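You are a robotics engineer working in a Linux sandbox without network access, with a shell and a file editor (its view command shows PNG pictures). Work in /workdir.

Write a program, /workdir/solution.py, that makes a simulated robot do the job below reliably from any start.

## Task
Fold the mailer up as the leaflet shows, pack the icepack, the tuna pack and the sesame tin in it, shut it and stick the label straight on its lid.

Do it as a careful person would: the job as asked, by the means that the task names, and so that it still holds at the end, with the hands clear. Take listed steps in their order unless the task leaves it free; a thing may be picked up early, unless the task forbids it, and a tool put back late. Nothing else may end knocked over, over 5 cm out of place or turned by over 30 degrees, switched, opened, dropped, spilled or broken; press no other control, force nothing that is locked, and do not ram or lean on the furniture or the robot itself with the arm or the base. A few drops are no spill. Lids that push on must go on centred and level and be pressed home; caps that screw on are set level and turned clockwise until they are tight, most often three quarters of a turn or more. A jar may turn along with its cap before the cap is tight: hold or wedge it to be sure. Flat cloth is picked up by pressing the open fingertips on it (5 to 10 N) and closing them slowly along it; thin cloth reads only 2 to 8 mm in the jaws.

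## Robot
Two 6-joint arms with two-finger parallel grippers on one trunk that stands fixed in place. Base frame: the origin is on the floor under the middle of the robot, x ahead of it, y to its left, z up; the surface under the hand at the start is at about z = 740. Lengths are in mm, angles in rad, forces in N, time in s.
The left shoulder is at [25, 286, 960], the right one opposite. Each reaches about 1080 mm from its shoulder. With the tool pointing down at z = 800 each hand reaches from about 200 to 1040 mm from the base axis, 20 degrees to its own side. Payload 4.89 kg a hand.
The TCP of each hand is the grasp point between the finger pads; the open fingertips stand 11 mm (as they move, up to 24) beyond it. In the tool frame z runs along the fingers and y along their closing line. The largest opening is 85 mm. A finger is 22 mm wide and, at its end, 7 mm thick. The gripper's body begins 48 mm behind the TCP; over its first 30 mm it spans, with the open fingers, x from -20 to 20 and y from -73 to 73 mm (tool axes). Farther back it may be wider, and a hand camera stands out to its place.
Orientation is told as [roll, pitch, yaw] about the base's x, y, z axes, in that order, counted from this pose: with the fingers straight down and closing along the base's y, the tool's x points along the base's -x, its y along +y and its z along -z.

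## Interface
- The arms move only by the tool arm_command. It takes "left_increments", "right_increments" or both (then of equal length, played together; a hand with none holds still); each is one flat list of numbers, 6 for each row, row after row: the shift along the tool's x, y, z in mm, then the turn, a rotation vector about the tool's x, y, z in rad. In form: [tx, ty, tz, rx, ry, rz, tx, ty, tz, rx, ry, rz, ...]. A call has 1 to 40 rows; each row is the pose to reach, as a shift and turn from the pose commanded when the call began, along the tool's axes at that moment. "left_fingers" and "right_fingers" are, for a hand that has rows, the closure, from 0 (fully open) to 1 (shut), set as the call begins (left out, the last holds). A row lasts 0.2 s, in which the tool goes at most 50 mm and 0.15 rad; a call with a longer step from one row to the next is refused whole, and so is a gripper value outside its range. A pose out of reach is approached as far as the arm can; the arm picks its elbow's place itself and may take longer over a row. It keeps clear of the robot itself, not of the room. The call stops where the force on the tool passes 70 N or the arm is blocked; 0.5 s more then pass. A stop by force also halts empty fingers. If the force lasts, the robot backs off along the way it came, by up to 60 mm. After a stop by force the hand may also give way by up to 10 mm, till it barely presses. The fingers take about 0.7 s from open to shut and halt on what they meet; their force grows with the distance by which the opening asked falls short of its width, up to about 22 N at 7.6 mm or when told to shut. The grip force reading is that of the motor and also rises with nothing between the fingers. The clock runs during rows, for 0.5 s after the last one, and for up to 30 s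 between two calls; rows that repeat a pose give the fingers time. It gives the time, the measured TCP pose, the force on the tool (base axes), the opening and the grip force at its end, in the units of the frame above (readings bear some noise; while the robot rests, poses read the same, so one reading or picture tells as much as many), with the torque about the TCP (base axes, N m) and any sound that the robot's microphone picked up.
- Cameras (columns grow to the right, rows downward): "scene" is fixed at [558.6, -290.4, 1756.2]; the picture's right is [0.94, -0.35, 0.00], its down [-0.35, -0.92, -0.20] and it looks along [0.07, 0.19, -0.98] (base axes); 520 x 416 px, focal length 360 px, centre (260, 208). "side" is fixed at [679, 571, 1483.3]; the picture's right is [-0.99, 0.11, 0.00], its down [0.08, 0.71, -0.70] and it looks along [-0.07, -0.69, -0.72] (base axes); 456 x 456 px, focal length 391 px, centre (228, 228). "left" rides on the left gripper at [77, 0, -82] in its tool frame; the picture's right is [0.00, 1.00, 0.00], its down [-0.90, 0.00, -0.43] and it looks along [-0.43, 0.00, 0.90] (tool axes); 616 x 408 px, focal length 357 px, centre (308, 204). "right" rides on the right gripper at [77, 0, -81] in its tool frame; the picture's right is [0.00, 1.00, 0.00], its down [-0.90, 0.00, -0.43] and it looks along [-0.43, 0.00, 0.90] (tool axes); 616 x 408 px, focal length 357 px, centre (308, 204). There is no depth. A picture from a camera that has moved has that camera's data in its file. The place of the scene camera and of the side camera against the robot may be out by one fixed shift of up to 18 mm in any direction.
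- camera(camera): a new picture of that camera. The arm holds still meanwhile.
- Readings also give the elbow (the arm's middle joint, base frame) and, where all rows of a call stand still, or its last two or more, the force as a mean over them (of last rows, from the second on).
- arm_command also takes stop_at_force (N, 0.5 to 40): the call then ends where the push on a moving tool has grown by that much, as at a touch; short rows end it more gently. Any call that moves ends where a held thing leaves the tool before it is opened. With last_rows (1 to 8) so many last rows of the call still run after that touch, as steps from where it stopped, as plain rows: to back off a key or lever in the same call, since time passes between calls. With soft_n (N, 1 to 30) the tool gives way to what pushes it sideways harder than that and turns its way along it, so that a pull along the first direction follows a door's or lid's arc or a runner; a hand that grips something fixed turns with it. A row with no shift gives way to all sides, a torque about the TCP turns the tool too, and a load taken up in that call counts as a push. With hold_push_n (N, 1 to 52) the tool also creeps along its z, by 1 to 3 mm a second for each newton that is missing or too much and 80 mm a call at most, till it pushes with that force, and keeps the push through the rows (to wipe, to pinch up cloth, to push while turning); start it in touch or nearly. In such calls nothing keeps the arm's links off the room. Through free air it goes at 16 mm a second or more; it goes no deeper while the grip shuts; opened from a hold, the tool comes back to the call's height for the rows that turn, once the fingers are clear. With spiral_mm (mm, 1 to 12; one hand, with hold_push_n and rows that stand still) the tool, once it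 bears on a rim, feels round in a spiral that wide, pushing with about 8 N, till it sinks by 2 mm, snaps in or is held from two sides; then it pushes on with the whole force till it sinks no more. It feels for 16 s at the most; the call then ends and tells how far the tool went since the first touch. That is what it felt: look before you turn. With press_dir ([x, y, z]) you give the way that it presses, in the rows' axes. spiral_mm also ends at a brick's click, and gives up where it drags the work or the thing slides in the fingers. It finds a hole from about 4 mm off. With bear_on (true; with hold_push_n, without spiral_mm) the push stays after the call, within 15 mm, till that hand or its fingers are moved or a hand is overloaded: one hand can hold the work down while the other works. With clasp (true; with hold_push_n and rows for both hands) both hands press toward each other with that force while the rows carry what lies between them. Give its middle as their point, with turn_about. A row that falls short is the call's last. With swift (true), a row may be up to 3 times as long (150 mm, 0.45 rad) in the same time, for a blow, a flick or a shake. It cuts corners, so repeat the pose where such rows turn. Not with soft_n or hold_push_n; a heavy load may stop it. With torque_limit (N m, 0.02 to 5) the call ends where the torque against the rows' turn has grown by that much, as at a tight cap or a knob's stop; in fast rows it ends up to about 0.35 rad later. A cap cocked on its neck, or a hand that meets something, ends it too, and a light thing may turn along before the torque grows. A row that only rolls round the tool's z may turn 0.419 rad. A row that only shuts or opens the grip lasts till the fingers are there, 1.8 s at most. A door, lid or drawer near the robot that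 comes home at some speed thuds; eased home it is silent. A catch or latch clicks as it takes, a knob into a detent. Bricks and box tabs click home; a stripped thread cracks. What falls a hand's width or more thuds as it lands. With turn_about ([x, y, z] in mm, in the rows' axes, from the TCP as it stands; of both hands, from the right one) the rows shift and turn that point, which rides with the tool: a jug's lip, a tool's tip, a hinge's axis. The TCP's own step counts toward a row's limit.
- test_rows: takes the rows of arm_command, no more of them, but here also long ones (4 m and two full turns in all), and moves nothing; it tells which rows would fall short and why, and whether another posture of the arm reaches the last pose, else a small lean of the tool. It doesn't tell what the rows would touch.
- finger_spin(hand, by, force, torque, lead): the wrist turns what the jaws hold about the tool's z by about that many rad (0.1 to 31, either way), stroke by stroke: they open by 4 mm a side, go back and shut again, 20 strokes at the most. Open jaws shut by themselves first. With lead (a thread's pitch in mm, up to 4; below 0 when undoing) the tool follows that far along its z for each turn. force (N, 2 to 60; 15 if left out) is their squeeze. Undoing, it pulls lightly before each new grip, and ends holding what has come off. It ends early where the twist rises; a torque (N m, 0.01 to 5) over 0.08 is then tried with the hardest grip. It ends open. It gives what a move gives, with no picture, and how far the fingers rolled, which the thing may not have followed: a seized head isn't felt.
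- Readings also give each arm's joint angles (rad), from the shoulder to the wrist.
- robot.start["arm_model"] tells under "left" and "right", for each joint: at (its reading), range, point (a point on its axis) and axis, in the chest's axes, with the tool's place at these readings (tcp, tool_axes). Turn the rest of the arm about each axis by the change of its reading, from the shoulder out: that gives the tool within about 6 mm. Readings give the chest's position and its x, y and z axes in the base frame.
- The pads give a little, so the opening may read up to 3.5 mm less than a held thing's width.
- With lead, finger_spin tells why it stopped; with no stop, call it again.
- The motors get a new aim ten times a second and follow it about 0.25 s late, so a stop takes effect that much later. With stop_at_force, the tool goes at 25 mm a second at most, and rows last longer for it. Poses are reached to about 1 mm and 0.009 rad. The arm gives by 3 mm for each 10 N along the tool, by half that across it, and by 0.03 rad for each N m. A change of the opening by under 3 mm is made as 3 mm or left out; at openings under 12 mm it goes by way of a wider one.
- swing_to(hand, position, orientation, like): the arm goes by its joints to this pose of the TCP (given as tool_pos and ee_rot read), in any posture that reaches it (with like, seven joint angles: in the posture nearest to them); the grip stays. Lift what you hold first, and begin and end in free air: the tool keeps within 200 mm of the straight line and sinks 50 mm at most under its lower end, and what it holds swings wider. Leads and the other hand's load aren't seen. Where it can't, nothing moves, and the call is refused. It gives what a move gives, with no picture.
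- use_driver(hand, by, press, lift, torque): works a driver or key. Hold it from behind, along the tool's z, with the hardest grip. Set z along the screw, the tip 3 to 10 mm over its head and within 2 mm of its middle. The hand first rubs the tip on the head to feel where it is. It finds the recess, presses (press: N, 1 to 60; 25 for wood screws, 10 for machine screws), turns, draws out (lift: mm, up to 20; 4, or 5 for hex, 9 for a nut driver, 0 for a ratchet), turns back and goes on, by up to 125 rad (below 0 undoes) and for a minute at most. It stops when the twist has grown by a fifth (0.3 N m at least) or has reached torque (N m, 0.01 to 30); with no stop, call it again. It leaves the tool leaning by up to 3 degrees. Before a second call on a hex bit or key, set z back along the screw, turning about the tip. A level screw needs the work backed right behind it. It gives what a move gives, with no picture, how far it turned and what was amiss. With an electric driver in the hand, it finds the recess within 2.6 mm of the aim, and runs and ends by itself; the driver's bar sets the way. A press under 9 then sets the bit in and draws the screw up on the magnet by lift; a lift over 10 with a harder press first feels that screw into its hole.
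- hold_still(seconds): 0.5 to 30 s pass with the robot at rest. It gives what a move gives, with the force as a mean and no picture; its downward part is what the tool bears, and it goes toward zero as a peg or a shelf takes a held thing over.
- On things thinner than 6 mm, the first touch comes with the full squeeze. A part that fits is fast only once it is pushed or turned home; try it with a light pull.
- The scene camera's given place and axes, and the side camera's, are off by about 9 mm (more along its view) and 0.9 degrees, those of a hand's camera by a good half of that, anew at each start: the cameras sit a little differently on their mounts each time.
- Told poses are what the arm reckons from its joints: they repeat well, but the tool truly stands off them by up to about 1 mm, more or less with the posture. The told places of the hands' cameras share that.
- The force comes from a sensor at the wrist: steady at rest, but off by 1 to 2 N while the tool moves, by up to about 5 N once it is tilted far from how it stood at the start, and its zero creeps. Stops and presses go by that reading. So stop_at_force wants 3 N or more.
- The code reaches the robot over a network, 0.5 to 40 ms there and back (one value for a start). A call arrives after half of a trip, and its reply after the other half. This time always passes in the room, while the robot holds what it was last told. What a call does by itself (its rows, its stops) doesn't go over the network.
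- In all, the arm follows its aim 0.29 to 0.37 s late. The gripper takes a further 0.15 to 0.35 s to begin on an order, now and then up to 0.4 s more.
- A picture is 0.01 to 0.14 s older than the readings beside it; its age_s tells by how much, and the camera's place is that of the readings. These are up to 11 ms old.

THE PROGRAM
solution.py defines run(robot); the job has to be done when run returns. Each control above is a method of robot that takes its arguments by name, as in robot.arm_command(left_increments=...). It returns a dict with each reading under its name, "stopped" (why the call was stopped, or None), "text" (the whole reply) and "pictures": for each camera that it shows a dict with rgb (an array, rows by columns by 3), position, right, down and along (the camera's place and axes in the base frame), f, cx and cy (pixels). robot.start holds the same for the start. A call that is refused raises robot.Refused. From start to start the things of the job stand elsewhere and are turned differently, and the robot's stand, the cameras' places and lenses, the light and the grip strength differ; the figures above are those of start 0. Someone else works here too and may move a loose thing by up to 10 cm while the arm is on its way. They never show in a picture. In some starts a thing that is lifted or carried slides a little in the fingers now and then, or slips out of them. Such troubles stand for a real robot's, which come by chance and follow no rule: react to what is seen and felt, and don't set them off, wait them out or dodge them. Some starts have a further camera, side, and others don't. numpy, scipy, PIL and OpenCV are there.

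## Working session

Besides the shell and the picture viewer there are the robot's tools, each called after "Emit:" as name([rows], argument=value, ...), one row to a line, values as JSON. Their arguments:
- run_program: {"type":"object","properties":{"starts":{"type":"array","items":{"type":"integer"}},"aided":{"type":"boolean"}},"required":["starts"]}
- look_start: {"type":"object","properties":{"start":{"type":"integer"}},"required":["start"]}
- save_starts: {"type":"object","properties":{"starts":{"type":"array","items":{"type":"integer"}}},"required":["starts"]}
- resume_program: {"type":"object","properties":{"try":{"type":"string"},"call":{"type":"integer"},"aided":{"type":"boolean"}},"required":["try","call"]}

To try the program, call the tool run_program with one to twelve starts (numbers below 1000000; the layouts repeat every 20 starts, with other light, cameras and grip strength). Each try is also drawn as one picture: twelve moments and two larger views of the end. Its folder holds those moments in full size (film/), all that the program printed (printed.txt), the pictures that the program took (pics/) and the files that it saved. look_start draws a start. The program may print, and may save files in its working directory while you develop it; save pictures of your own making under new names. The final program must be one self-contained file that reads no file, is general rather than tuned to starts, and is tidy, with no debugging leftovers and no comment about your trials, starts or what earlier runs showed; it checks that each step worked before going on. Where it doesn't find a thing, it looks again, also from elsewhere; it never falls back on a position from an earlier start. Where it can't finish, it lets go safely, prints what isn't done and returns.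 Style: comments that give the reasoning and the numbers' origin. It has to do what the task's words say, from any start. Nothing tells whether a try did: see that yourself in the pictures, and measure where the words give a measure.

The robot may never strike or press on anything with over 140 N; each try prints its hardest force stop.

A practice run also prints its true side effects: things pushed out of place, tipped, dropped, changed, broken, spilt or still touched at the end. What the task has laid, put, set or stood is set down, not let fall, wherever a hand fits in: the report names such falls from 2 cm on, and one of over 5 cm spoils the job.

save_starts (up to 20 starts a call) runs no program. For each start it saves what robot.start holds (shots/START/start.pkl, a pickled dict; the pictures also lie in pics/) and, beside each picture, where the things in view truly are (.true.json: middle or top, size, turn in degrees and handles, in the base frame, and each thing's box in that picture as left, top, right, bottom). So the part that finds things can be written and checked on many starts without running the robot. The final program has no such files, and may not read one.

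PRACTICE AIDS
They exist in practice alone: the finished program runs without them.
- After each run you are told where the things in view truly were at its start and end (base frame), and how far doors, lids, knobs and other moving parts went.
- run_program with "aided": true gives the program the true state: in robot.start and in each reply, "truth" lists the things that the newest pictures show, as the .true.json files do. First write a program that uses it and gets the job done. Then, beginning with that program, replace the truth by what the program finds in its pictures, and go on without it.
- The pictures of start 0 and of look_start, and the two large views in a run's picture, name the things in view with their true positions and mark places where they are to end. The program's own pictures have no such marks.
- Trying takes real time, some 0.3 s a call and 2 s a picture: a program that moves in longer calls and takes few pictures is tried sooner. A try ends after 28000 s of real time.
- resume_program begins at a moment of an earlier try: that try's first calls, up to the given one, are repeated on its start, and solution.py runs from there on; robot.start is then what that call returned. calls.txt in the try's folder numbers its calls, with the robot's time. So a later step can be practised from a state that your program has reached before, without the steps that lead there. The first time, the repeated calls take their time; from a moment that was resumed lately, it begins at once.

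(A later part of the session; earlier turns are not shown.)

Emit:
run_program(starts=[23,43,18,38], aided=true)

```text
start 23: the program crashed; ended at 0 s after 0 calls; force stops 0; side effects: none; picture: runs/041_start23/film.png
truly, at the start (base frame, mm): mailer middle [530.0, -29.0, 741.0], turned -93.0 degrees; icepack middle [795.0, 201.0, 752.0], turned -140.0 degrees; mailer inside top [534.0, -29.0, 743.0], turned -93.0 degrees; tuna pack middle [689.0, 328.0, 752.0], turned -140.0 degrees; sesame tin middle [742.0, 265.0, 752.0], turned -140.0 degrees; label middle [595.0, -463.0, 815.0], turned -75.0 degrees; mailer left inner wall middle [540.0, 170.0, 741.0], turned to -0.0 degrees (shut 90.0, open 0.0); mailer right back ear middle [609.0, -141.0, 741.0], turned to 0.0 degrees (shut 90.0, open 0.0); mailer right wall top middle [521.0, -191.0, 741.0], turned to -0.0 degrees (shut 90.0, open 0.0); mailer right outer wall middle [523.0, -153.0, 741.0], turned to -0.0 degrees (shut 90.0, open 0.0); mailer right inner wall middle [520.0, -228.0, 741.0], turned to -0.0 degrees (shut 90.0, open 0.0); mailer left wall top middle [538.0, 132.0, 741.0], turned to -0.0 degrees (shut 90.0, open 0.0); mailer right lid wing middle [695.0, -141.0, 741.0], turned to 0.0 degrees (shut 90.0, open 0.0); mailer left outer wall middle [536.0, 94.0, 741.0], turned to -0.0 degrees (shut 90.0, open 0.0); mailer back wall middle [616.0, -34.0, 741.0], turned to -0.0 degrees (shut 90.0, open 0.0); mailer right front ear middle [439.0, -132.0, 741.0], turned to -0.0 degrees (shut 90.0, open 0.0)
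truly, at the end (base frame, mm): mailer middle [530.0, -29.0, 741.0], turned -93.0 degrees; icepack middle [795.0, 201.0, 752.0], turned -140.0 degrees; mailer inside top [534.0, -29.0, 743.0], turned -93.0 degrees; tuna pack middle [689.0, 328.0, 752.0], turned -140.0 degrees; sesame tin middle [742.0, 265.0, 752.0], turned -140.0 degrees; label middle [595.0, -463.0, 815.0], turned -75.0 degrees; mailer left inner wall middle [540.0, 170.0, 741.0], turned to -0.0 degrees (shut 90.0, open 0.0); mailer right back ear middle [609.0, -141.0, 741.0], turned to 0.0 degrees (shut 90.0, open 0.0); mailer right wall top middle [521.0, -191.0, 741.0], turned to -0.0 degrees (shut 90.0, open 0.0); mailer right outer wall middle [523.0, -153.0, 741.0], turned to -0.0 degrees (shut 90.0, open 0.0); mailer right inner wall middle [520.0, -228.0, 741.0], turned to -0.0 degrees (shut 90.0, open 0.0); mailer left wall top middle [538.0, 132.0, 741.0], turned to -0.0 degrees (shut 90.0, open 0.0); mailer right lid wing middle [695.0, -141.0, 741.0], turned to 0.0 degrees (shut 90.0, open 0.0); mailer left outer wall middle [536.0, 94.0, 741.0], turned to -0.0 degrees (shut 90.0, open 0.0); mailer back wall middle [616.0, -34.0, 741.0], turned to -0.0 degrees (shut 90.0, open 0.0); mailer right front ear middle [439.0, -132.0, 741.0], turned to -0.0 degrees (shut 90.0, open 0.0)
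truly, parts that move: mailer left inner wall turns from 90 (shut) to 0 (open) degrees: -0 at the start, -0 to -0 on the way, -0 at the end; mailer right back ear turns from 90 (shut) to 0 (open) degrees: 0 at the start, 0 to 0 on the way, 0 at the end; mailer right wall top turns from 90 (shut) to 0 (open) degrees: -0 at the start, -0 to -0 on the way, -0 at the end; mailer right outer wall turns from 90 (shut) to 0 (open) degrees: -0 at the start, -0 to -0 on the way, -0 at the end; mailer right inner wall turns from 90 (shut) to 0 (open) degrees: -0 at the start, -0 to -0 on the way, -0 at the end; mailer left wall top turns from 90 (shut) to 0 (open) degrees: -0 at the start, -0 to -0 on the way, -0 at the end; mailer right lid wing turns from 90 (shut) to 0 (open) degrees: 0 at the start, 0 to 0 on the way, 0 at the end; mailer left outer wall turns from 90 (shut) to 0 (open) degrees: -0 at the start, -0 to -0 on the way, -0 at the end
Traceback (most recent call last):
  File "solution.py", line 522, in <module>
    marks,tr=pickle.load(open('tmp/trace.pkl','rb')); marks.append(('end',len(tr)))
                         ~~~~^^^^^^^^^^^^^^^^^^^^^^
FileNotFoundError: [Errno 2] No such file or directory: 'tmp/trace.pkl'

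start 43: the program crashed; ended at 0 s after 0 calls; force stops 0; side effects: none; picture: runs/041_start43/film.png
truly, at the start (base frame, mm): mailer middle [530.0, -29.0, 741.0], turned -93.0 degrees; icepack middle [795.0, 201.0, 752.0], turned -140.0 degrees; mailer inside top [534.0, -29.0, 743.0], turned -93.0 degrees; tuna pack middle [689.0, 328.0, 752.0], turned -140.0 degrees; sesame tin middle [742.0, 265.0, 752.0], turned -140.0 degrees; label middle [595.0, -463.0, 815.0], turned -75.0 degrees; mailer right lid wing middle [695.0, -141.0, 741.0], turned to 0.0 degrees (shut 90.0, open 0.0); mailer right back ear middle [609.0, -141.0, 741.0], turned to 0.0 degrees (shut 90.0, open 0.0); mailer lid middle [701.0, -38.0, 741.0], turned to -0.0 degrees (shut 90.0, open 0.0); mailer tuck flap middle [782.0, -42.0, 741.0], turned to -0.0 degrees (shut 90.0, open 0.0); mailer back wall middle [616.0, -34.0, 741.0], turned to -0.0 degrees (shut 90.0, open 0.0); mailer right wall top middle [521.0, -191.0, 741.0], turned to -0.0 degrees (shut 90.0, open 0.0); mailer right outer wall middle [523.0, -153.0, 741.0], turned to -0.0 degrees (shut 90.0, open 0.0); mailer right inner wall middle [520.0, -228.0, 741.0], turned to -0.0 degrees (shut 90.0, open 0.0); label feeder middle [653.0, -447.0, 777.0], turned -75.0 degrees; mailer left inner wall middle [540.0, 170.0, 741.0], turned to -0.0 degrees (shut 90.0, open 0.0)
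truly, at the end (base frame, mm): mailer middle [530.0, -29.0, 741.0], turned -93.0 degrees; icepack middle [795.0, 201.0, 752.0], turned -140.0 degrees; mailer inside top [534.0, -29.0, 743.0], turned -93.0 degrees; tuna pack middle [689.0, 328.0, 752.0], turned -140.0 degrees; sesame tin middle [742.0, 265.0, 752.0], turned -140.0 degrees; label middle [595.0, -463.0, 815.0], turned -75.0 degrees; mailer right lid wing middle [695.0, -141.0, 741.0], turned to 0.0 degrees (shut 90.0, open 0.0); mailer right back ear middle [609.0, -141.0, 741.0], turned to 0.0 degrees (shut 90.0, open 0.0); mailer lid middle [701.0, -38.0, 741.0], turned to -0.0 degrees (shut 90.0, open 0.0); mailer tuck flap middle [782.0, -42.0, 741.0], turned to -0.0 degrees (shut 90.0, open 0.0); mailer back wall middle [616.0, -34.0, 741.0], turned to -0.0 degrees (shut 90.0, open 0.0); mailer right wall top middle [521.0, -191.0, 741.0], turned to -0.0 degrees (shut 90.0, open 0.0); mailer right outer wall middle [523.0, -153.0, 741.0], turned to -0.0 degrees (shut 90.0, open 0.0); mailer right inner wall middle [520.0, -228.0, 741.0], turned to -0.0 degrees (shut 90.0, open 0.0); label feeder middle [653.0, -447.0, 777.0], turned -75.0 degrees; mailer left inner wall middle [540.0, 170.0, 741.0], turned to -0.0 degrees (shut 90.0, open 0.0)
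truly, parts that move: mailer right lid wing turns from 90 (shut) to 0 (open) degrees: 0 at the start, 0 to 0 on the way, 0 at the end; mailer right back ear turns from 90 (shut) to 0 (open) degrees: 0 at the start, 0 to 0 on the way, 0 at the end; mailer lid turns from 90 (shut) to 0 (open) degrees: -0 at the start, -0 to -0 on the way, -0 at the end; mailer tuck flap turns from 90 (shut) to 0 (open) degrees: -0 at the start, -0 to -0 on the way, -0 at the end; mailer back wall turns from 90 (shut) to 0 (open) degrees: -0 at the start, -0 to -0 on the way, -0 at the end; mailer right wall top turns from 90 (shut) to 0 (open) degrees: -0 at the start, -0 to -0 on the way, -0 at the end; mailer right outer wall turns from 90 (shut) to 0 (open) degrees: -0 at the start, -0 to -0 on the way, -0 at the end; mailer right inner wall turns from 90 (shut) to 0 (open) degrees: -0 at the start, -0 to -0 on the way, -0 at the end
Traceback (most recent call last):
  File "solution.py", line 522, in <module>
    marks,tr=pickle.load(open('tmp/trace.pkl','rb')); marks.append(('end',len(tr)))
                         ~~~~^^^^^^^^^^^^^^^^^^^^^^
FileNotFoundError: [Errno 2] No such file or directory: 'tmp/trace.pkl'

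start 18: the program crashed; ended at 0 s after 0 calls; force stops 0; side effects: none; picture: runs/041_start18/film.png
truly, at the start (base frame, mm): mailer middle [535.0, -27.0, 741.0], turned -94.0 degrees; icepack middle [762.0, 277.0, 752.0], turned -163.0 degrees; mailer inside top [539.0, -27.0, 743.0], turned -94.0 degrees; tuna pack middle [713.0, 436.0, 752.0], turned -163.0 degrees; sesame tin middle [738.0, 356.0, 752.0], turned -163.0 degrees; label middle [607.0, -457.0, 815.0], turned -104.0 degrees; mailer right outer wall middle [527.0, -150.0, 741.0], turned to -0.0 degrees (shut 90.0, open 0.0); mailer right wall top middle [524.0, -188.0, 741.0], turned to -0.0 degrees (shut 90.0, open 0.0); mailer right back ear middle [612.0, -140.0, 741.0], turned to 0.0 degrees (shut 90.0, open 0.0); mailer right inner wall middle [521.0, -226.0, 741.0], turned to -0.0 degrees (shut 90.0, open 0.0); mailer left inner wall middle [549.0, 172.0, 741.0], turned to -0.0 degrees (shut 90.0, open 0.0); mailer right front ear middle [443.0, -128.0, 741.0], turned to -0.0 degrees (shut 90.0, open 0.0); goods tray middle [738.0, 356.0, 744.0], turned -163.0 degrees; mailer left wall top middle [546.0, 135.0, 741.0], turned to -0.0 degrees (shut 90.0, open 0.0); mailer back wall middle [622.0, -33.0, 741.0], turned to -0.0 degrees (shut 90.0, open 0.0); mailer front wall middle [449.0, -21.0, 741.0], turned to 0.0 degrees (shut 90.0, open 0.0)
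truly, at the end (base frame, mm): mailer middle [535.0, -27.0, 741.0], turned -94.0 degrees; icepack middle [762.0, 277.0, 752.0], turned -163.0 degrees; mailer inside top [539.0, -27.0, 743.0], turned -94.0 degrees; tuna pack middle [713.0, 436.0, 752.0], turned -163.0 degrees; sesame tin middle [738.0, 356.0, 752.0], turned -163.0 degrees; label middle [607.0, -457.0, 815.0], turned -104.0 degrees; mailer right outer wall middle [527.0, -150.0, 741.0], turned to -0.0 degrees (shut 90.0, open 0.0); mailer right wall top middle [524.0, -188.0, 741.0], turned to -0.0 degrees (shut 90.0, open 0.0); mailer right back ear middle [612.0, -140.0, 741.0], turned to 0.0 degrees (shut 90.0, open 0.0); mailer right inner wall middle [521.0, -226.0, 741.0], turned to -0.0 degrees (shut 90.0, open 0.0); mailer left inner wall middle [549.0, 172.0, 741.0], turned to -0.0 degrees (shut 90.0, open 0.0); mailer right front ear middle [443.0, -128.0, 741.0], turned to -0.0 degrees (shut 90.0, open 0.0); goods tray middle [738.0, 356.0, 744.0], turned -163.0 degrees; mailer left wall top middle [546.0, 135.0, 741.0], turned to -0.0 degrees (shut 90.0, open 0.0); mailer back wall middle [622.0, -33.0, 741.0], turned to -0.0 degrees (shut 90.0, open 0.0); mailer front wall middle [449.0, -21.0, 741.0], turned to 0.0 degrees (shut 90.0, open 0.0)
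truly, parts that move: mailer right outer wall turns from 90 (shut) to 0 (open) degrees: -0 at the start, -0 to -0 on the way, -0 at the end; mailer right wall top turns from 90 (shut) to 0 (open) degrees: -0 at the start, -0 to -0 on the way, -0 at the end; mailer right back ear turns from 90 (shut) to 0 (open) degrees: 0 at the start, 0 to 0 on the way, 0 at the end; mailer right inner wall turns from 90 (shut) to 0 (open) degrees: -0 at the start, -0 to -0 on the way, -0 at the end; mailer left inner wall turns from 90 (shut) to 0 (open) degrees: -0 at the start, -0 to -0 on the way, -0 at the end; mailer right front ear turns from 90 (shut) to 0 (open) degrees: -0 at the start, -0 to -0 on the way, -0 at the end; mailer left wall top turns from 90 (shut) to 0 (open) degrees: -0 at the start, -0 to -0 on the way, -0 at the end; mailer back wall turns from 90 (shut) to 0 (open) degrees: -0 at the start, -0 to -0 on the way, -0 at the end
Traceback (most recent call last):
  File "solution.py", line 522, in <module>
    marks,tr=pickle.load(open('tmp/trace.pkl','rb')); marks.append(('end',len(tr)))
                         ~~~~^^^^^^^^^^^^^^^^^^^^^^
FileNotFoundError: [Errno 2] No such file or directory: 'tmp/trace.pkl'

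start 38: the program crashed; ended at 0 s after 0 calls; force stops 0; side effects: none; picture: runs/041_start38/film.png
truly, at the start (base frame, mm): mailer middle [535.0, -27.0, 741.0], turned -94.0 degrees; icepack middle [762.0, 277.0, 752.0], turned -163.0 degrees; mailer inside top [539.0, -27.0, 743.0], turned -94.0 degrees; tuna pack middle [713.0, 436.0, 752.0], turned -163.0 degrees; sesame tin middle [738.0, 356.0, 752.0], turned -163.0 degrees; label middle [607.0, -457.0, 815.0], turned -104.0 degrees; mailer right back ear middle [612.0, -140.0, 741.0], turned to 0.0 degrees (shut 90.0, open 0.0); mailer right lid wing middle [698.0, -141.0, 741.0], turned to 0.0 degrees (shut 90.0, open 0.0); mailer back wall middle [622.0, -33.0, 741.0], turned to -0.0 degrees (shut 90.0, open 0.0); mailer lid middle [706.0, -39.0, 741.0], turned to -0.0 degrees (shut 90.0, open 0.0); mailer right outer wall middle [527.0, -150.0, 741.0], turned to -0.0 degrees (shut 90.0, open 0.0); mailer right wall top middle [524.0, -188.0, 741.0], turned to -0.0 degrees (shut 90.0, open 0.0); goods tray middle [738.0, 356.0, 744.0], turned -163.0 degrees; mailer right inner wall middle [521.0, -226.0, 741.0], turned to -0.0 degrees (shut 90.0, open 0.0); mailer tuck flap middle [787.0, -44.0, 741.0], turned to -0.0 degrees (shut 90.0, open 0.0); mailer right front ear middle [443.0, -128.0, 741.0], turned to -0.0 degrees (shut 90.0, open 0.0)
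truly, at the end (base frame, mm): mailer middle [535.0, -27.0, 741.0], turned -94.0 degrees; icepack middle [762.0, 277.0, 752.0], turned -163.0 degrees; mailer inside top [539.0, -27.0, 743.0], turned -94.0 degrees; tuna pack middle [713.0, 436.0, 752.0], turned -163.0 degrees; sesame tin middle [738.0, 356.0, 752.0], turned -163.0 degrees; label middle [607.0, -457.0, 815.0], turned -104.0 degrees; mailer right back ear middle [612.0, -140.0, 741.0], turned to 0.0 degrees (shut 90.0, open 0.0); mailer right lid wing middle [698.0, -141.0, 741.0], turned to 0.0 degrees (shut 90.0, open 0.0); mailer back wall middle [622.0, -33.0, 741.0], turned to -0.0 degrees (shut 90.0, open 0.0); mailer lid middle [706.0, -39.0, 741.0], turned to -0.0 degrees (shut 90.0, open 0.0); mailer right outer wall middle [527.0, -150.0, 741.0], turned to -0.0 degrees (shut 90.0, open 0.0); mailer right wall top middle [524.0, -188.0, 741.0], turned to -0.0 degrees (shut 90.0, open 0.0); goods tray middle [738.0, 356.0, 744.0], turned -163.0 degrees; mailer right inner wall middle [521.0, -226.0, 741.0], turned to -0.0 degrees (shut 90.0, open 0.0); mailer tuck flap middle [787.0, -44.0, 741.0], turned to -0.0 degrees (shut 90.0, open 0.0); mailer right front ear middle [443.0, -128.0, 741.0], turned to -0.0 degrees (shut 90.0, open 0.0)
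truly, parts that move: mailer right back ear turns from 90 (shut) to 0 (open) degrees: 0 at the start, 0 to 0 on the way, 0 at the end; mailer right lid wing turns from 90 (shut) to 0 (open) degrees: 0 at the start, 0 to 0 on the way, 0 at the end; mailer back wall turns from 90 (shut) to 0 (open) degrees: -0 at the start, -0 to -0 on the way, -0 at the end; mailer lid turns from 90 (shut) to 0 (open) degrees: -0 at the start, -0 to -0 on the way, -0 at the end; mailer right outer wall turns from 90 (shut) to 0 (open) degrees: -0 at the start, -0 to -0 on the way, -0 at the end; mailer right wall top turns from 90 (shut) to 0 (open) degrees: -0 at the start, -0 to -0 on the way, -0 at the end; mailer right inner wall turns from 90 (shut) to 0 (open) degrees: -0 at the start, -0 to -0 on the way, -0 at the end; mailer tuck flap turns from 90 (shut) to 0 (open) degrees: -0 at the start, -0 to -0 on the way, -0 at the end
Traceback (most recent call last):
  File "solution.py", line 522, in <module>
    marks,tr=pickle.load(open('tmp/trace.pkl','rb')); marks.append(('end',len(tr)))
                         ~~~~^^^^^^^^^^^^^^^^^^^^^^
FileNotFoundError: [Errno 2] No such file or directory: 'tmp/trace.pkl'
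```

```bash
cd /workdir; ls -d runs/04*; for d in runs/04[1-4]*; do echo "#### $d"; grep -E '^\[(lift|done|ear|nudged|pinch|slip|seat|end|lid|tuck|wing|in|free)\]|!!|~~|edge|Error' $d/log.txt | sed -E 's/\|W \[[^]]*\] //; s/t=[0-9]+ //' | cut -c1-135; done
```

```text
runs/040_start3
runs/041_start18
runs/041_start23
runs/041_start38
runs/041_start43
#### runs/041_start18
#### runs/041_start23
#### runs/041_start38
#### runs/041_start43grep: runs/041_start18/log.txt: No such file or directory
grep: runs/041_start23/log.txt: No such file or directory
grep: runs/041_start38/log.txt: No such file or directory
grep: runs/041_start43/log.txt: No such file or directory
```

```bash
cd /workdir && mv dev/swept.py dev/map_swept.py && dev/mk e15 && python3 -c "import runpy; runpy.run_path('solution.py')"
```

```text
(no output)
```

Emit:
run_program(starts=[23,43,18,38], aided=true)

```text
start 23: the program ran to its end; ended at 588 s after 287 calls; force stops 0; side effects: kit label is still touched; picture: runs/042_start23/film.png
truly, at the start (base frame, mm): mailer middle [530.0, -29.0, 741.0], turned -93.0 degrees; icepack middle [795.0, 201.0, 752.0], turned -140.0 degrees; mailer inside top [534.0, -29.0, 743.0], turned -93.0 degrees; tuna pack middle [689.0, 328.0, 752.0], turned -140.0 degrees; sesame tin middle [742.0, 265.0, 752.0], turned -140.0 degrees; label middle [595.0, -463.0, 815.0], turned -75.0 degrees; mailer left inner wall middle [540.0, 170.0, 741.0], turned to -0.0 degrees (shut 90.0, open 0.0); mailer right back ear middle [609.0, -141.0, 741.0], turned to 0.0 degrees (shut 90.0, open 0.0); mailer right wall top middle [521.0, -191.0, 741.0], turned to -0.0 degrees (shut 90.0, open 0.0); mailer right outer wall middle [523.0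, -153.0, 741.0], turned to -0.0 degrees (shut 90.0, open 0.0); mailer right inner wall middle [520.0, -228.0, 741.0], turned to -0.0 degrees (shut 90.0, open 0.0); mailer left wall top middle [538.0, 132.0, 741.0], turned to -0.0 degrees (shut 90.0, open 0.0); mailer right lid wing middle [695.0, -141.0, 741.0], turned to 0.0 degrees (shut 90.0, open 0.0); mailer left outer wall middle [536.0, 94.0, 741.0], turned to -0.0 degrees (shut 90.0, open 0.0); mailer back wall middle [616.0, -34.0, 741.0], turned to -0.0 degrees (shut 90.0, open 0.0); mailer right front ear middle [439.0, -132.0, 741.0], turned to -0.0 degrees (shut 90.0, open 0.0)
truly, at the end (base frame, mm): mailer middle [530.0, -30.0, 741.0], turned -93.0 degrees; icepack middle [531.0, -26.0, 751.0], turned -93.0 degrees; mailer inside top [534.0, -30.0, 743.0], turned -93.0 degrees; tuna pack middle [531.0, -30.0, 767.0], turned -93.0 degrees; sesame tin middle [733.0, 263.0, 752.0], turned -139.0 degrees; label middle [465.0, -138.0, 877.0], turned -72.0 degrees; mailer right wall top middle [526.0, -115.0, 811.0], turned to 93.5 degrees (shut 90.0, open 0.0); mailer right inner wall middle [527.0, -111.0, 777.0], turned to 85.9 degrees (shut 90.0, open 0.0); mailer right outer wall middle [526.0, -119.0, 777.0], turned to 89.6 degrees (shut 90.0, open 0.0); mailer front wall middle [479.0, -28.0, 776.0], turned to 90.1 degrees (shut 90.0, open 0.0); mailer left wall top middle [534.0, 55.0, 811.0], turned to 90.6 degrees (shut 90.0, open 0.0); mailer right front ear middle [498.0, -114.0, 775.0], turned to 89.5 degrees (shut 90.0, open 0.0); mailer left inner wall middle [534.0, 51.0, 777.0], turned to 88.9 degrees (shut 90.0, open 0.0); mailer left outer wall middle [534.0, 58.0, 777.0], turned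 to 89.6 degrees (shut 90.0, open 0.0); mailer back wall middle [617.0, -34.0, 743.0], turned to 3.2 degrees (shut 90.0, open 0.0); mailer right back ear middle [610.0, -142.0, 744.0], turned to 1.2 degrees (shut 90.0, open 0.0)
truly, parts that move: mailer left inner wall turns from 90 (shut) to 0 (open) degrees: -0 at the start, -0 to 109.5 on the way, 88.9 at the end; mailer right back ear turns from 90 (shut) to 0 (open) degrees: 0 at the start, 0 to 3.7 on the way, 1.2 at the end; mailer right wall top turns from 90 (shut) to 0 (open) degrees: -0 at the start, -0 to 99.8 on the way, 93.5 at the end; mailer right outer wall turns from 90 (shut) to 0 (open) degrees: -0 at the start, -0.1 to 90.3 on the way, 89.6 at the end; mailer right inner wall turns from 90 (shut) to 0 (open) degrees: -0 at the start, -0 to 108.1 on the way, 85.9 at the end; mailer left wall top turns from 90 (shut) to 0 (open) degrees: -0 at the start, -0 to 98.9 on the way, 90.6 at the end; mailer right lid wing turns from 90 (shut) to 0 (open) degrees: 0 at the start, 0 to 3.6 on the way, 0.5 at the end; mailer left outer wall turns from 90 (shut) to 0 (open) degrees: -0 at the start, -0.1 to 90.3 on the way, 89.6 at the end

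start 43: the program ran to its end; ended at 594 s after 289 calls; force stops 0; side effects: none; picture: runs/042_start43/film.png
truly, at the start (base frame, mm): mailer middle [530.0, -29.0, 741.0], turned -93.0 degrees; icepack middle [795.0, 201.0, 752.0], turned -140.0 degrees; mailer inside top [534.0, -29.0, 743.0], turned -93.0 degrees; tuna pack middle [689.0, 328.0, 752.0], turned -140.0 degrees; sesame tin middle [742.0, 265.0, 752.0], turned -140.0 degrees; label middle [595.0, -463.0, 815.0], turned -75.0 degrees; mailer right lid wing middle [695.0, -141.0, 741.0], turned to 0.0 degrees (shut 90.0, open 0.0); mailer right back ear middle [609.0, -141.0, 741.0], turned to 0.0 degrees (shut 90.0, open 0.0); mailer lid middle [701.0, -38.0, 741.0], turned to -0.0 degrees (shut 90.0, open 0.0); mailer tuck flap middle [782.0, -42.0, 741.0], turned to -0.0 degrees (shut 90.0, open 0.0); mailer back wall middle [616.0, -34.0, 741.0], turned to -0.0 degrees (shut 90.0, open 0.0); mailer right wall top middle [521.0, -191.0, 741.0], turned to -0.0 degrees (shut 90.0, open 0.0); mailer right outer wall middle [523.0, -153.0, 741.0], turned to -0.0 degrees (shut 90.0, open 0.0); mailer right inner wall middle [520.0, -228.0, 741.0], turned to -0.0 degrees (shut 90.0, open 0.0); label feeder middle [653.0, -447.0, 777.0], turned -75.0 degrees; mailer left inner wall middle [540.0, 170.0, 741.0], turned to -0.0 degrees (shut 90.0, open 0.0)
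truly, at the end (base frame, mm): label middle [530.0, -48.0, 811.0], turned -92.0 degrees; mailer lid middle [531.0, -29.0, 809.0], turned to 91.5 degrees (shut 90.0, open 0.0); mailer right wall top middle [526.0, -114.0, 811.0], turned to 91.9 degrees (shut 90.0, open 0.0); mailer back wall middle [582.0, -32.0, 777.0], turned to 91.1 degrees (shut 90.0, open 0.0); mailer right lid wing middle [529.0, -105.0, 784.0], turned to 93.3 degrees (shut 90.0, open 0.0); mailer right inner wall middle [526.0, -111.0, 777.0], turned to 87.5 degrees (shut 90.0, open 0.0); mailer left wall top middle [536.0, 56.0, 811.0], turned to 93.3 degrees (shut 90.0, open 0.0); mailer tuck flap middle [482.0, -27.0, 775.0], turned to 88.1 degrees (shut 90.0, open 0.0); mailer right outer wall middle [526.0, -118.0, 777.0], turned to 89.6 degrees (shut 90.0, open 0.0); mailer front wall middle [479.0, -26.0, 776.0], turned to 89.3 degrees (shut 90.0, open 0.0); mailer right front ear middle [497.0, -113.0, 775.0], turned to 89.5 degrees (shut 90.0, open 0.0); mailer left lid wing middle [537.0, 46.0, 784.0], turned to 91.8 degrees (shut 90.0, open 0.0); mailer left inner wall middle [535.0, 52.0, 777.0], turned to 86.1 degrees (shut 90.0, open 0.0); mailer left outer wall middle [536.0, 59.0, 777.0], turned to 89.6 degrees (shut 90.0, open 0.0); label feeder middle [653.0, -447.0, 777.0], turned -75.0 degrees; goods tray middle [742.0, 265.0, 744.0], turned -140.0 degrees
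truly, parts that move: mailer right lid wing turns from 90 (shut) to 0 (open) degrees: 0 at the start, 0 to 170.9 on the way, 93.3 at the end; mailer right back ear turns from 90 (shut) to 0 (open) degrees: 0 at the start, -33.3 to 158.6 on the way, 89.5 at the end; mailer lid turns from 90 (shut) to 0 (open) degrees: -0 at the start, -68.7 to 91.5 on the way, 91.5 at the end; mailer tuck flap turns from 90 (shut) to 0 (open) degrees: -0 at the start, -0.2 to 120.5 on the way, 88.1 at the end; mailer back wall turns from 90 (shut) to 0 (open) degrees: -0 at the start, -0 to 151 on the way, 91.1 at the end; mailer right wall top turns from 90 (shut) to 0 (open) degrees: -0 at the start, -0 to 93.2 on the way, 91.9 at the end; mailer right outer wall turns from 90 (shut) to 0 (open) degrees: -0 at the start, -0.1 to 90.3 on the way, 89.6 at the end; mailer right inner wall turns from 90 (shut) to 0 (open) degrees: -0 at the start, -0 to 109 on the way, 87.5 at the end

start 18: the program ran to its end; ended at 598 s after 286 calls; force stops 0; side effects: kit label is still touched; picture: runs/042_start18/film.png
truly, at the start (base frame, mm): mailer middle [535.0, -27.0, 741.0], turned -94.0 degrees; icepack middle [762.0, 277.0, 752.0], turned -163.0 degrees; mailer inside top [539.0, -27.0, 743.0], turned -94.0 degrees; tuna pack middle [713.0, 436.0, 752.0], turned -163.0 degrees; sesame tin middle [738.0, 356.0, 752.0], turned -163.0 degrees; label middle [607.0, -457.0, 815.0], turned -104.0 degrees; mailer right outer wall middle [527.0, -150.0, 741.0], turned to -0.0 degrees (shut 90.0, open 0.0); mailer right wall top middle [524.0, -188.0, 741.0], turned to -0.0 degrees (shut 90.0, open 0.0); mailer right back ear middle [612.0, -140.0, 741.0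], turned to 0.0 degrees (shut 90.0, open 0.0); mailer right inner wall middle [521.0, -226.0, 741.0], turned to -0.0 degrees (shut 90.0, open 0.0); mailer left inner wall middle [549.0, 172.0, 741.0], turned to -0.0 degrees (shut 90.0, open 0.0); mailer right front ear middle [443.0, -128.0, 741.0], turned to -0.0 degrees (shut 90.0, open 0.0); goods tray middle [738.0, 356.0, 744.0], turned -163.0 degrees; mailer left wall top middle [546.0, 135.0, 741.0], turned to -0.0 degrees (shut 90.0, open 0.0); mailer back wall middle [622.0, -33.0, 741.0], turned to -0.0 degrees (shut 90.0, open 0.0); mailer front wall middle [449.0, -21.0, 741.0], turned to 0.0 degrees (shut 90.0, open 0.0)
truly, at the end (base frame, mm): mailer middle [539.0, -28.0, 741.0], turned -94.0 degrees; icepack middle [539.0, -23.0, 751.0], turned -94.0 degrees; mailer inside top [543.0, -28.0, 743.0], turned -94.0 degrees; tuna pack middle [539.0, -28.0, 767.0], turned -94.0 degrees; sesame tin middle [539.0, -29.0, 783.0], turned -94.0 degrees; label middle [476.0, -137.0, 867.0], turned -87.0 degrees; mailer right wall top middle [534.0, -113.0, 812.0], turned to 88.0 degrees (shut 90.0, open 0.0); mailer right inner wall middle [534.0, -109.0, 778.0], turned to 91.4 degrees (shut 90.0, open 0.0); mailer right outer wall middle [534.0, -116.0, 777.0], turned to 89.6 degrees (shut 90.0, open 0.0); mailer front wall middle [488.0, -24.0, 776.0], turned to 90.0 degrees (shut 90.0, open 0.0); mailer left wall top middle [545.0, 58.0, 812.0], turned to 88.3 degrees (shut 90.0, open 0.0); mailer right front ear middle [505.0, -111.0, 775.0], turned to 89.4 degrees (shut 90.0, open 0.0); mailer left inner wall middle [545.0, 54.0, 778.0], turned to 91.1 degrees (shut 90.0, open 0.0); mailer back wall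 middle [626.0, -33.0, 744.0], turned to 4.7 degrees (shut 90.0, open 0.0); mailer right back ear middle [617.0, -141.0, 745.0], turned to 1.1 degrees (shut 90.0, open 0.0); mailer left back ear middle [631.0, 74.0, 745.0], turned to 1.3 degrees (shut 90.0, open 0.0)
truly, parts that move: mailer right outer wall turns from 90 (shut) to 0 (open) degrees: -0 at the start, -0.1 to 90.3 on the way, 89.6 at the end; mailer right wall top turns from 90 (shut) to 0 (open) degrees: -0 at the start, -0 to 99.6 on the way, 88 at the end; mailer right back ear turns from 90 (shut) to 0 (open) degrees: 0 at the start, 0 to 1.7 on the way, 1.1 at the end; mailer right inner wall turns from 90 (shut) to 0 (open) degrees: -0 at the start, -0 to 109 on the way, 91.4 at the end; mailer left inner wall turns from 90 (shut) to 0 (open) degrees: -0 at the start, -0 to 109.7 on the way, 91.1 at the end; mailer right front ear turns from 90 (shut) to 0 (open) degrees: -0 at the start, -29.1 to 158.3 on the way, 89.4 at the end; mailer left wall top turns from 90 (shut) to 0 (open) degrees: -0 at the start, -0 to 99.4 on the way, 88.3 at the end; mailer back wall turns from 90 (shut) to 0 (open) degrees: -0 at the start, -0 to 25 on the way, 4.7 at the end

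start 38: the program ran to its end; ended at 582 s after 291 calls; force stops 0; side effects: none; picture: runs/042_start38/film.png
truly, at the start (base frame, mm): mailer middle [535.0, -27.0, 741.0], turned -94.0 degrees; icepack middle [762.0, 277.0, 752.0], turned -163.0 degrees; mailer inside top [539.0, -27.0, 743.0], turned -94.0 degrees; tuna pack middle [713.0, 436.0, 752.0], turned -163.0 degrees; sesame tin middle [738.0, 356.0, 752.0], turned -163.0 degrees; label middle [607.0, -457.0, 815.0], turned -104.0 degrees; mailer right back ear middle [612.0, -140.0, 741.0], turned to 0.0 degrees (shut 90.0, open 0.0); mailer right lid wing middle [698.0, -141.0, 741.0], turned to 0.0 degrees (shut 90.0, open 0.0); mailer back wall middle [622.0, -33.0, 741.0], turned to -0.0 degrees (shut 90.0, open 0.0); mailer lid middle [706.0, -39.0, 741.0], turned to -0.0 degrees (shut 90.0, open 0.0); mailer right outer wall middle [527.0, -150.0, 741.0], turned to -0.0 degrees (shut 90.0, open 0.0); mailer right wall top middle [524.0, -188.0, 741.0], turned to -0.0 degrees (shut 90.0, open 0.0); goods tray middle [738.0, 356.0, 744.0], turned -163.0 degrees; mailer right inner wall middle [521.0, -226.0, 741.0], turned to -0.0 degrees (shut 90.0, open 0.0); mailer tuck flap middle [787.0, -44.0, 741.0], turned to -0.0 degrees (shut 90.0, open 0.0); mailer right front ear middle [443.0, -128.0, 741.0], turned to -0.0 degrees (shut 90.0, open 0.0)
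truly, at the end (base frame, mm): label middle [537.0, -46.0, 811.0], turned -94.0 degrees; mailer lid middle [537.0, -26.0, 809.0], turned to 91.5 degrees (shut 90.0, open 0.0); mailer right wall top middle [531.0, -111.0, 812.0], turned to 84.1 degrees (shut 90.0, open 0.0); mailer back wall middle [587.0, -30.0, 777.0], turned to 91.1 degrees (shut 90.0, open 0.0); mailer right lid wing middle [533.0, -102.0, 784.0], turned to 91.9 degrees (shut 90.0, open 0.0); mailer right inner wall middle [531.0, -107.0, 778.0], turned to 95.2 degrees (shut 90.0, open 0.0); mailer left wall top middle [542.0, 59.0, 812.0], turned to 89.8 degrees (shut 90.0, open 0.0); mailer right outer wall middle [530.0, -114.0, 777.0], turned to 89.6 degrees (shut 90.0, open 0.0); mailer tuck flap middle [488.0, -23.0, 775.0], turned to 88.1 degrees (shut 90.0, open 0.0); mailer front wall middle [485.0, -23.0, 776.0], turned to 89.3 degrees (shut 90.0, open 0.0); mailer right front ear middle [502.0, -109.0, 775.0], turned to 89.5 degrees (shut 90.0, open 0.0); mailer left inner wall middle [542.0, 55.0, 777.0], turned to 89.7 degrees (shut 90.0, open 0.0); label feeder middle [665.0, -471.0, 777.0], turned -104.0 degrees
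truly, parts that move: mailer right back ear turns from 90 (shut) to 0 (open) degrees: 0 at the start, -31.3 to 157.3 on the way, 89.5 at the end; mailer right lid wing turns from 90 (shut) to 0 (open) degrees: 0 at the start, 0 to 170.3 on the way, 91.9 at the end; mailer back wall turns from 90 (shut) to 0 (open) degrees: -0 at the start, -0 to 150.4 on the way, 91.1 at the end; mailer lid turns from 90 (shut) to 0 (open) degrees: -0 at the start, -68.9 to 91.5 on the way, 91.5 at the end; mailer right outer wall turns from 90 (shut) to 0 (open) degrees: -0 at the start, -0.1 to 90.3 on the way, 89.6 at the end; mailer right wall top turns from 90 (shut) to 0 (open) degrees: -0 at the start, -0 to 84.3 on the way, 84.1 at the end; mailer right inner wall turns from 90 (shut) to 0 (open) degrees: -0 at the start, -0 to 109.8 on the way, 95.2 at the end; mailer tuck flap turns from 90 (shut) to 0 (open) degrees: -0 at the start, -0 to 120.2 on the way, 88.1 at the end
```

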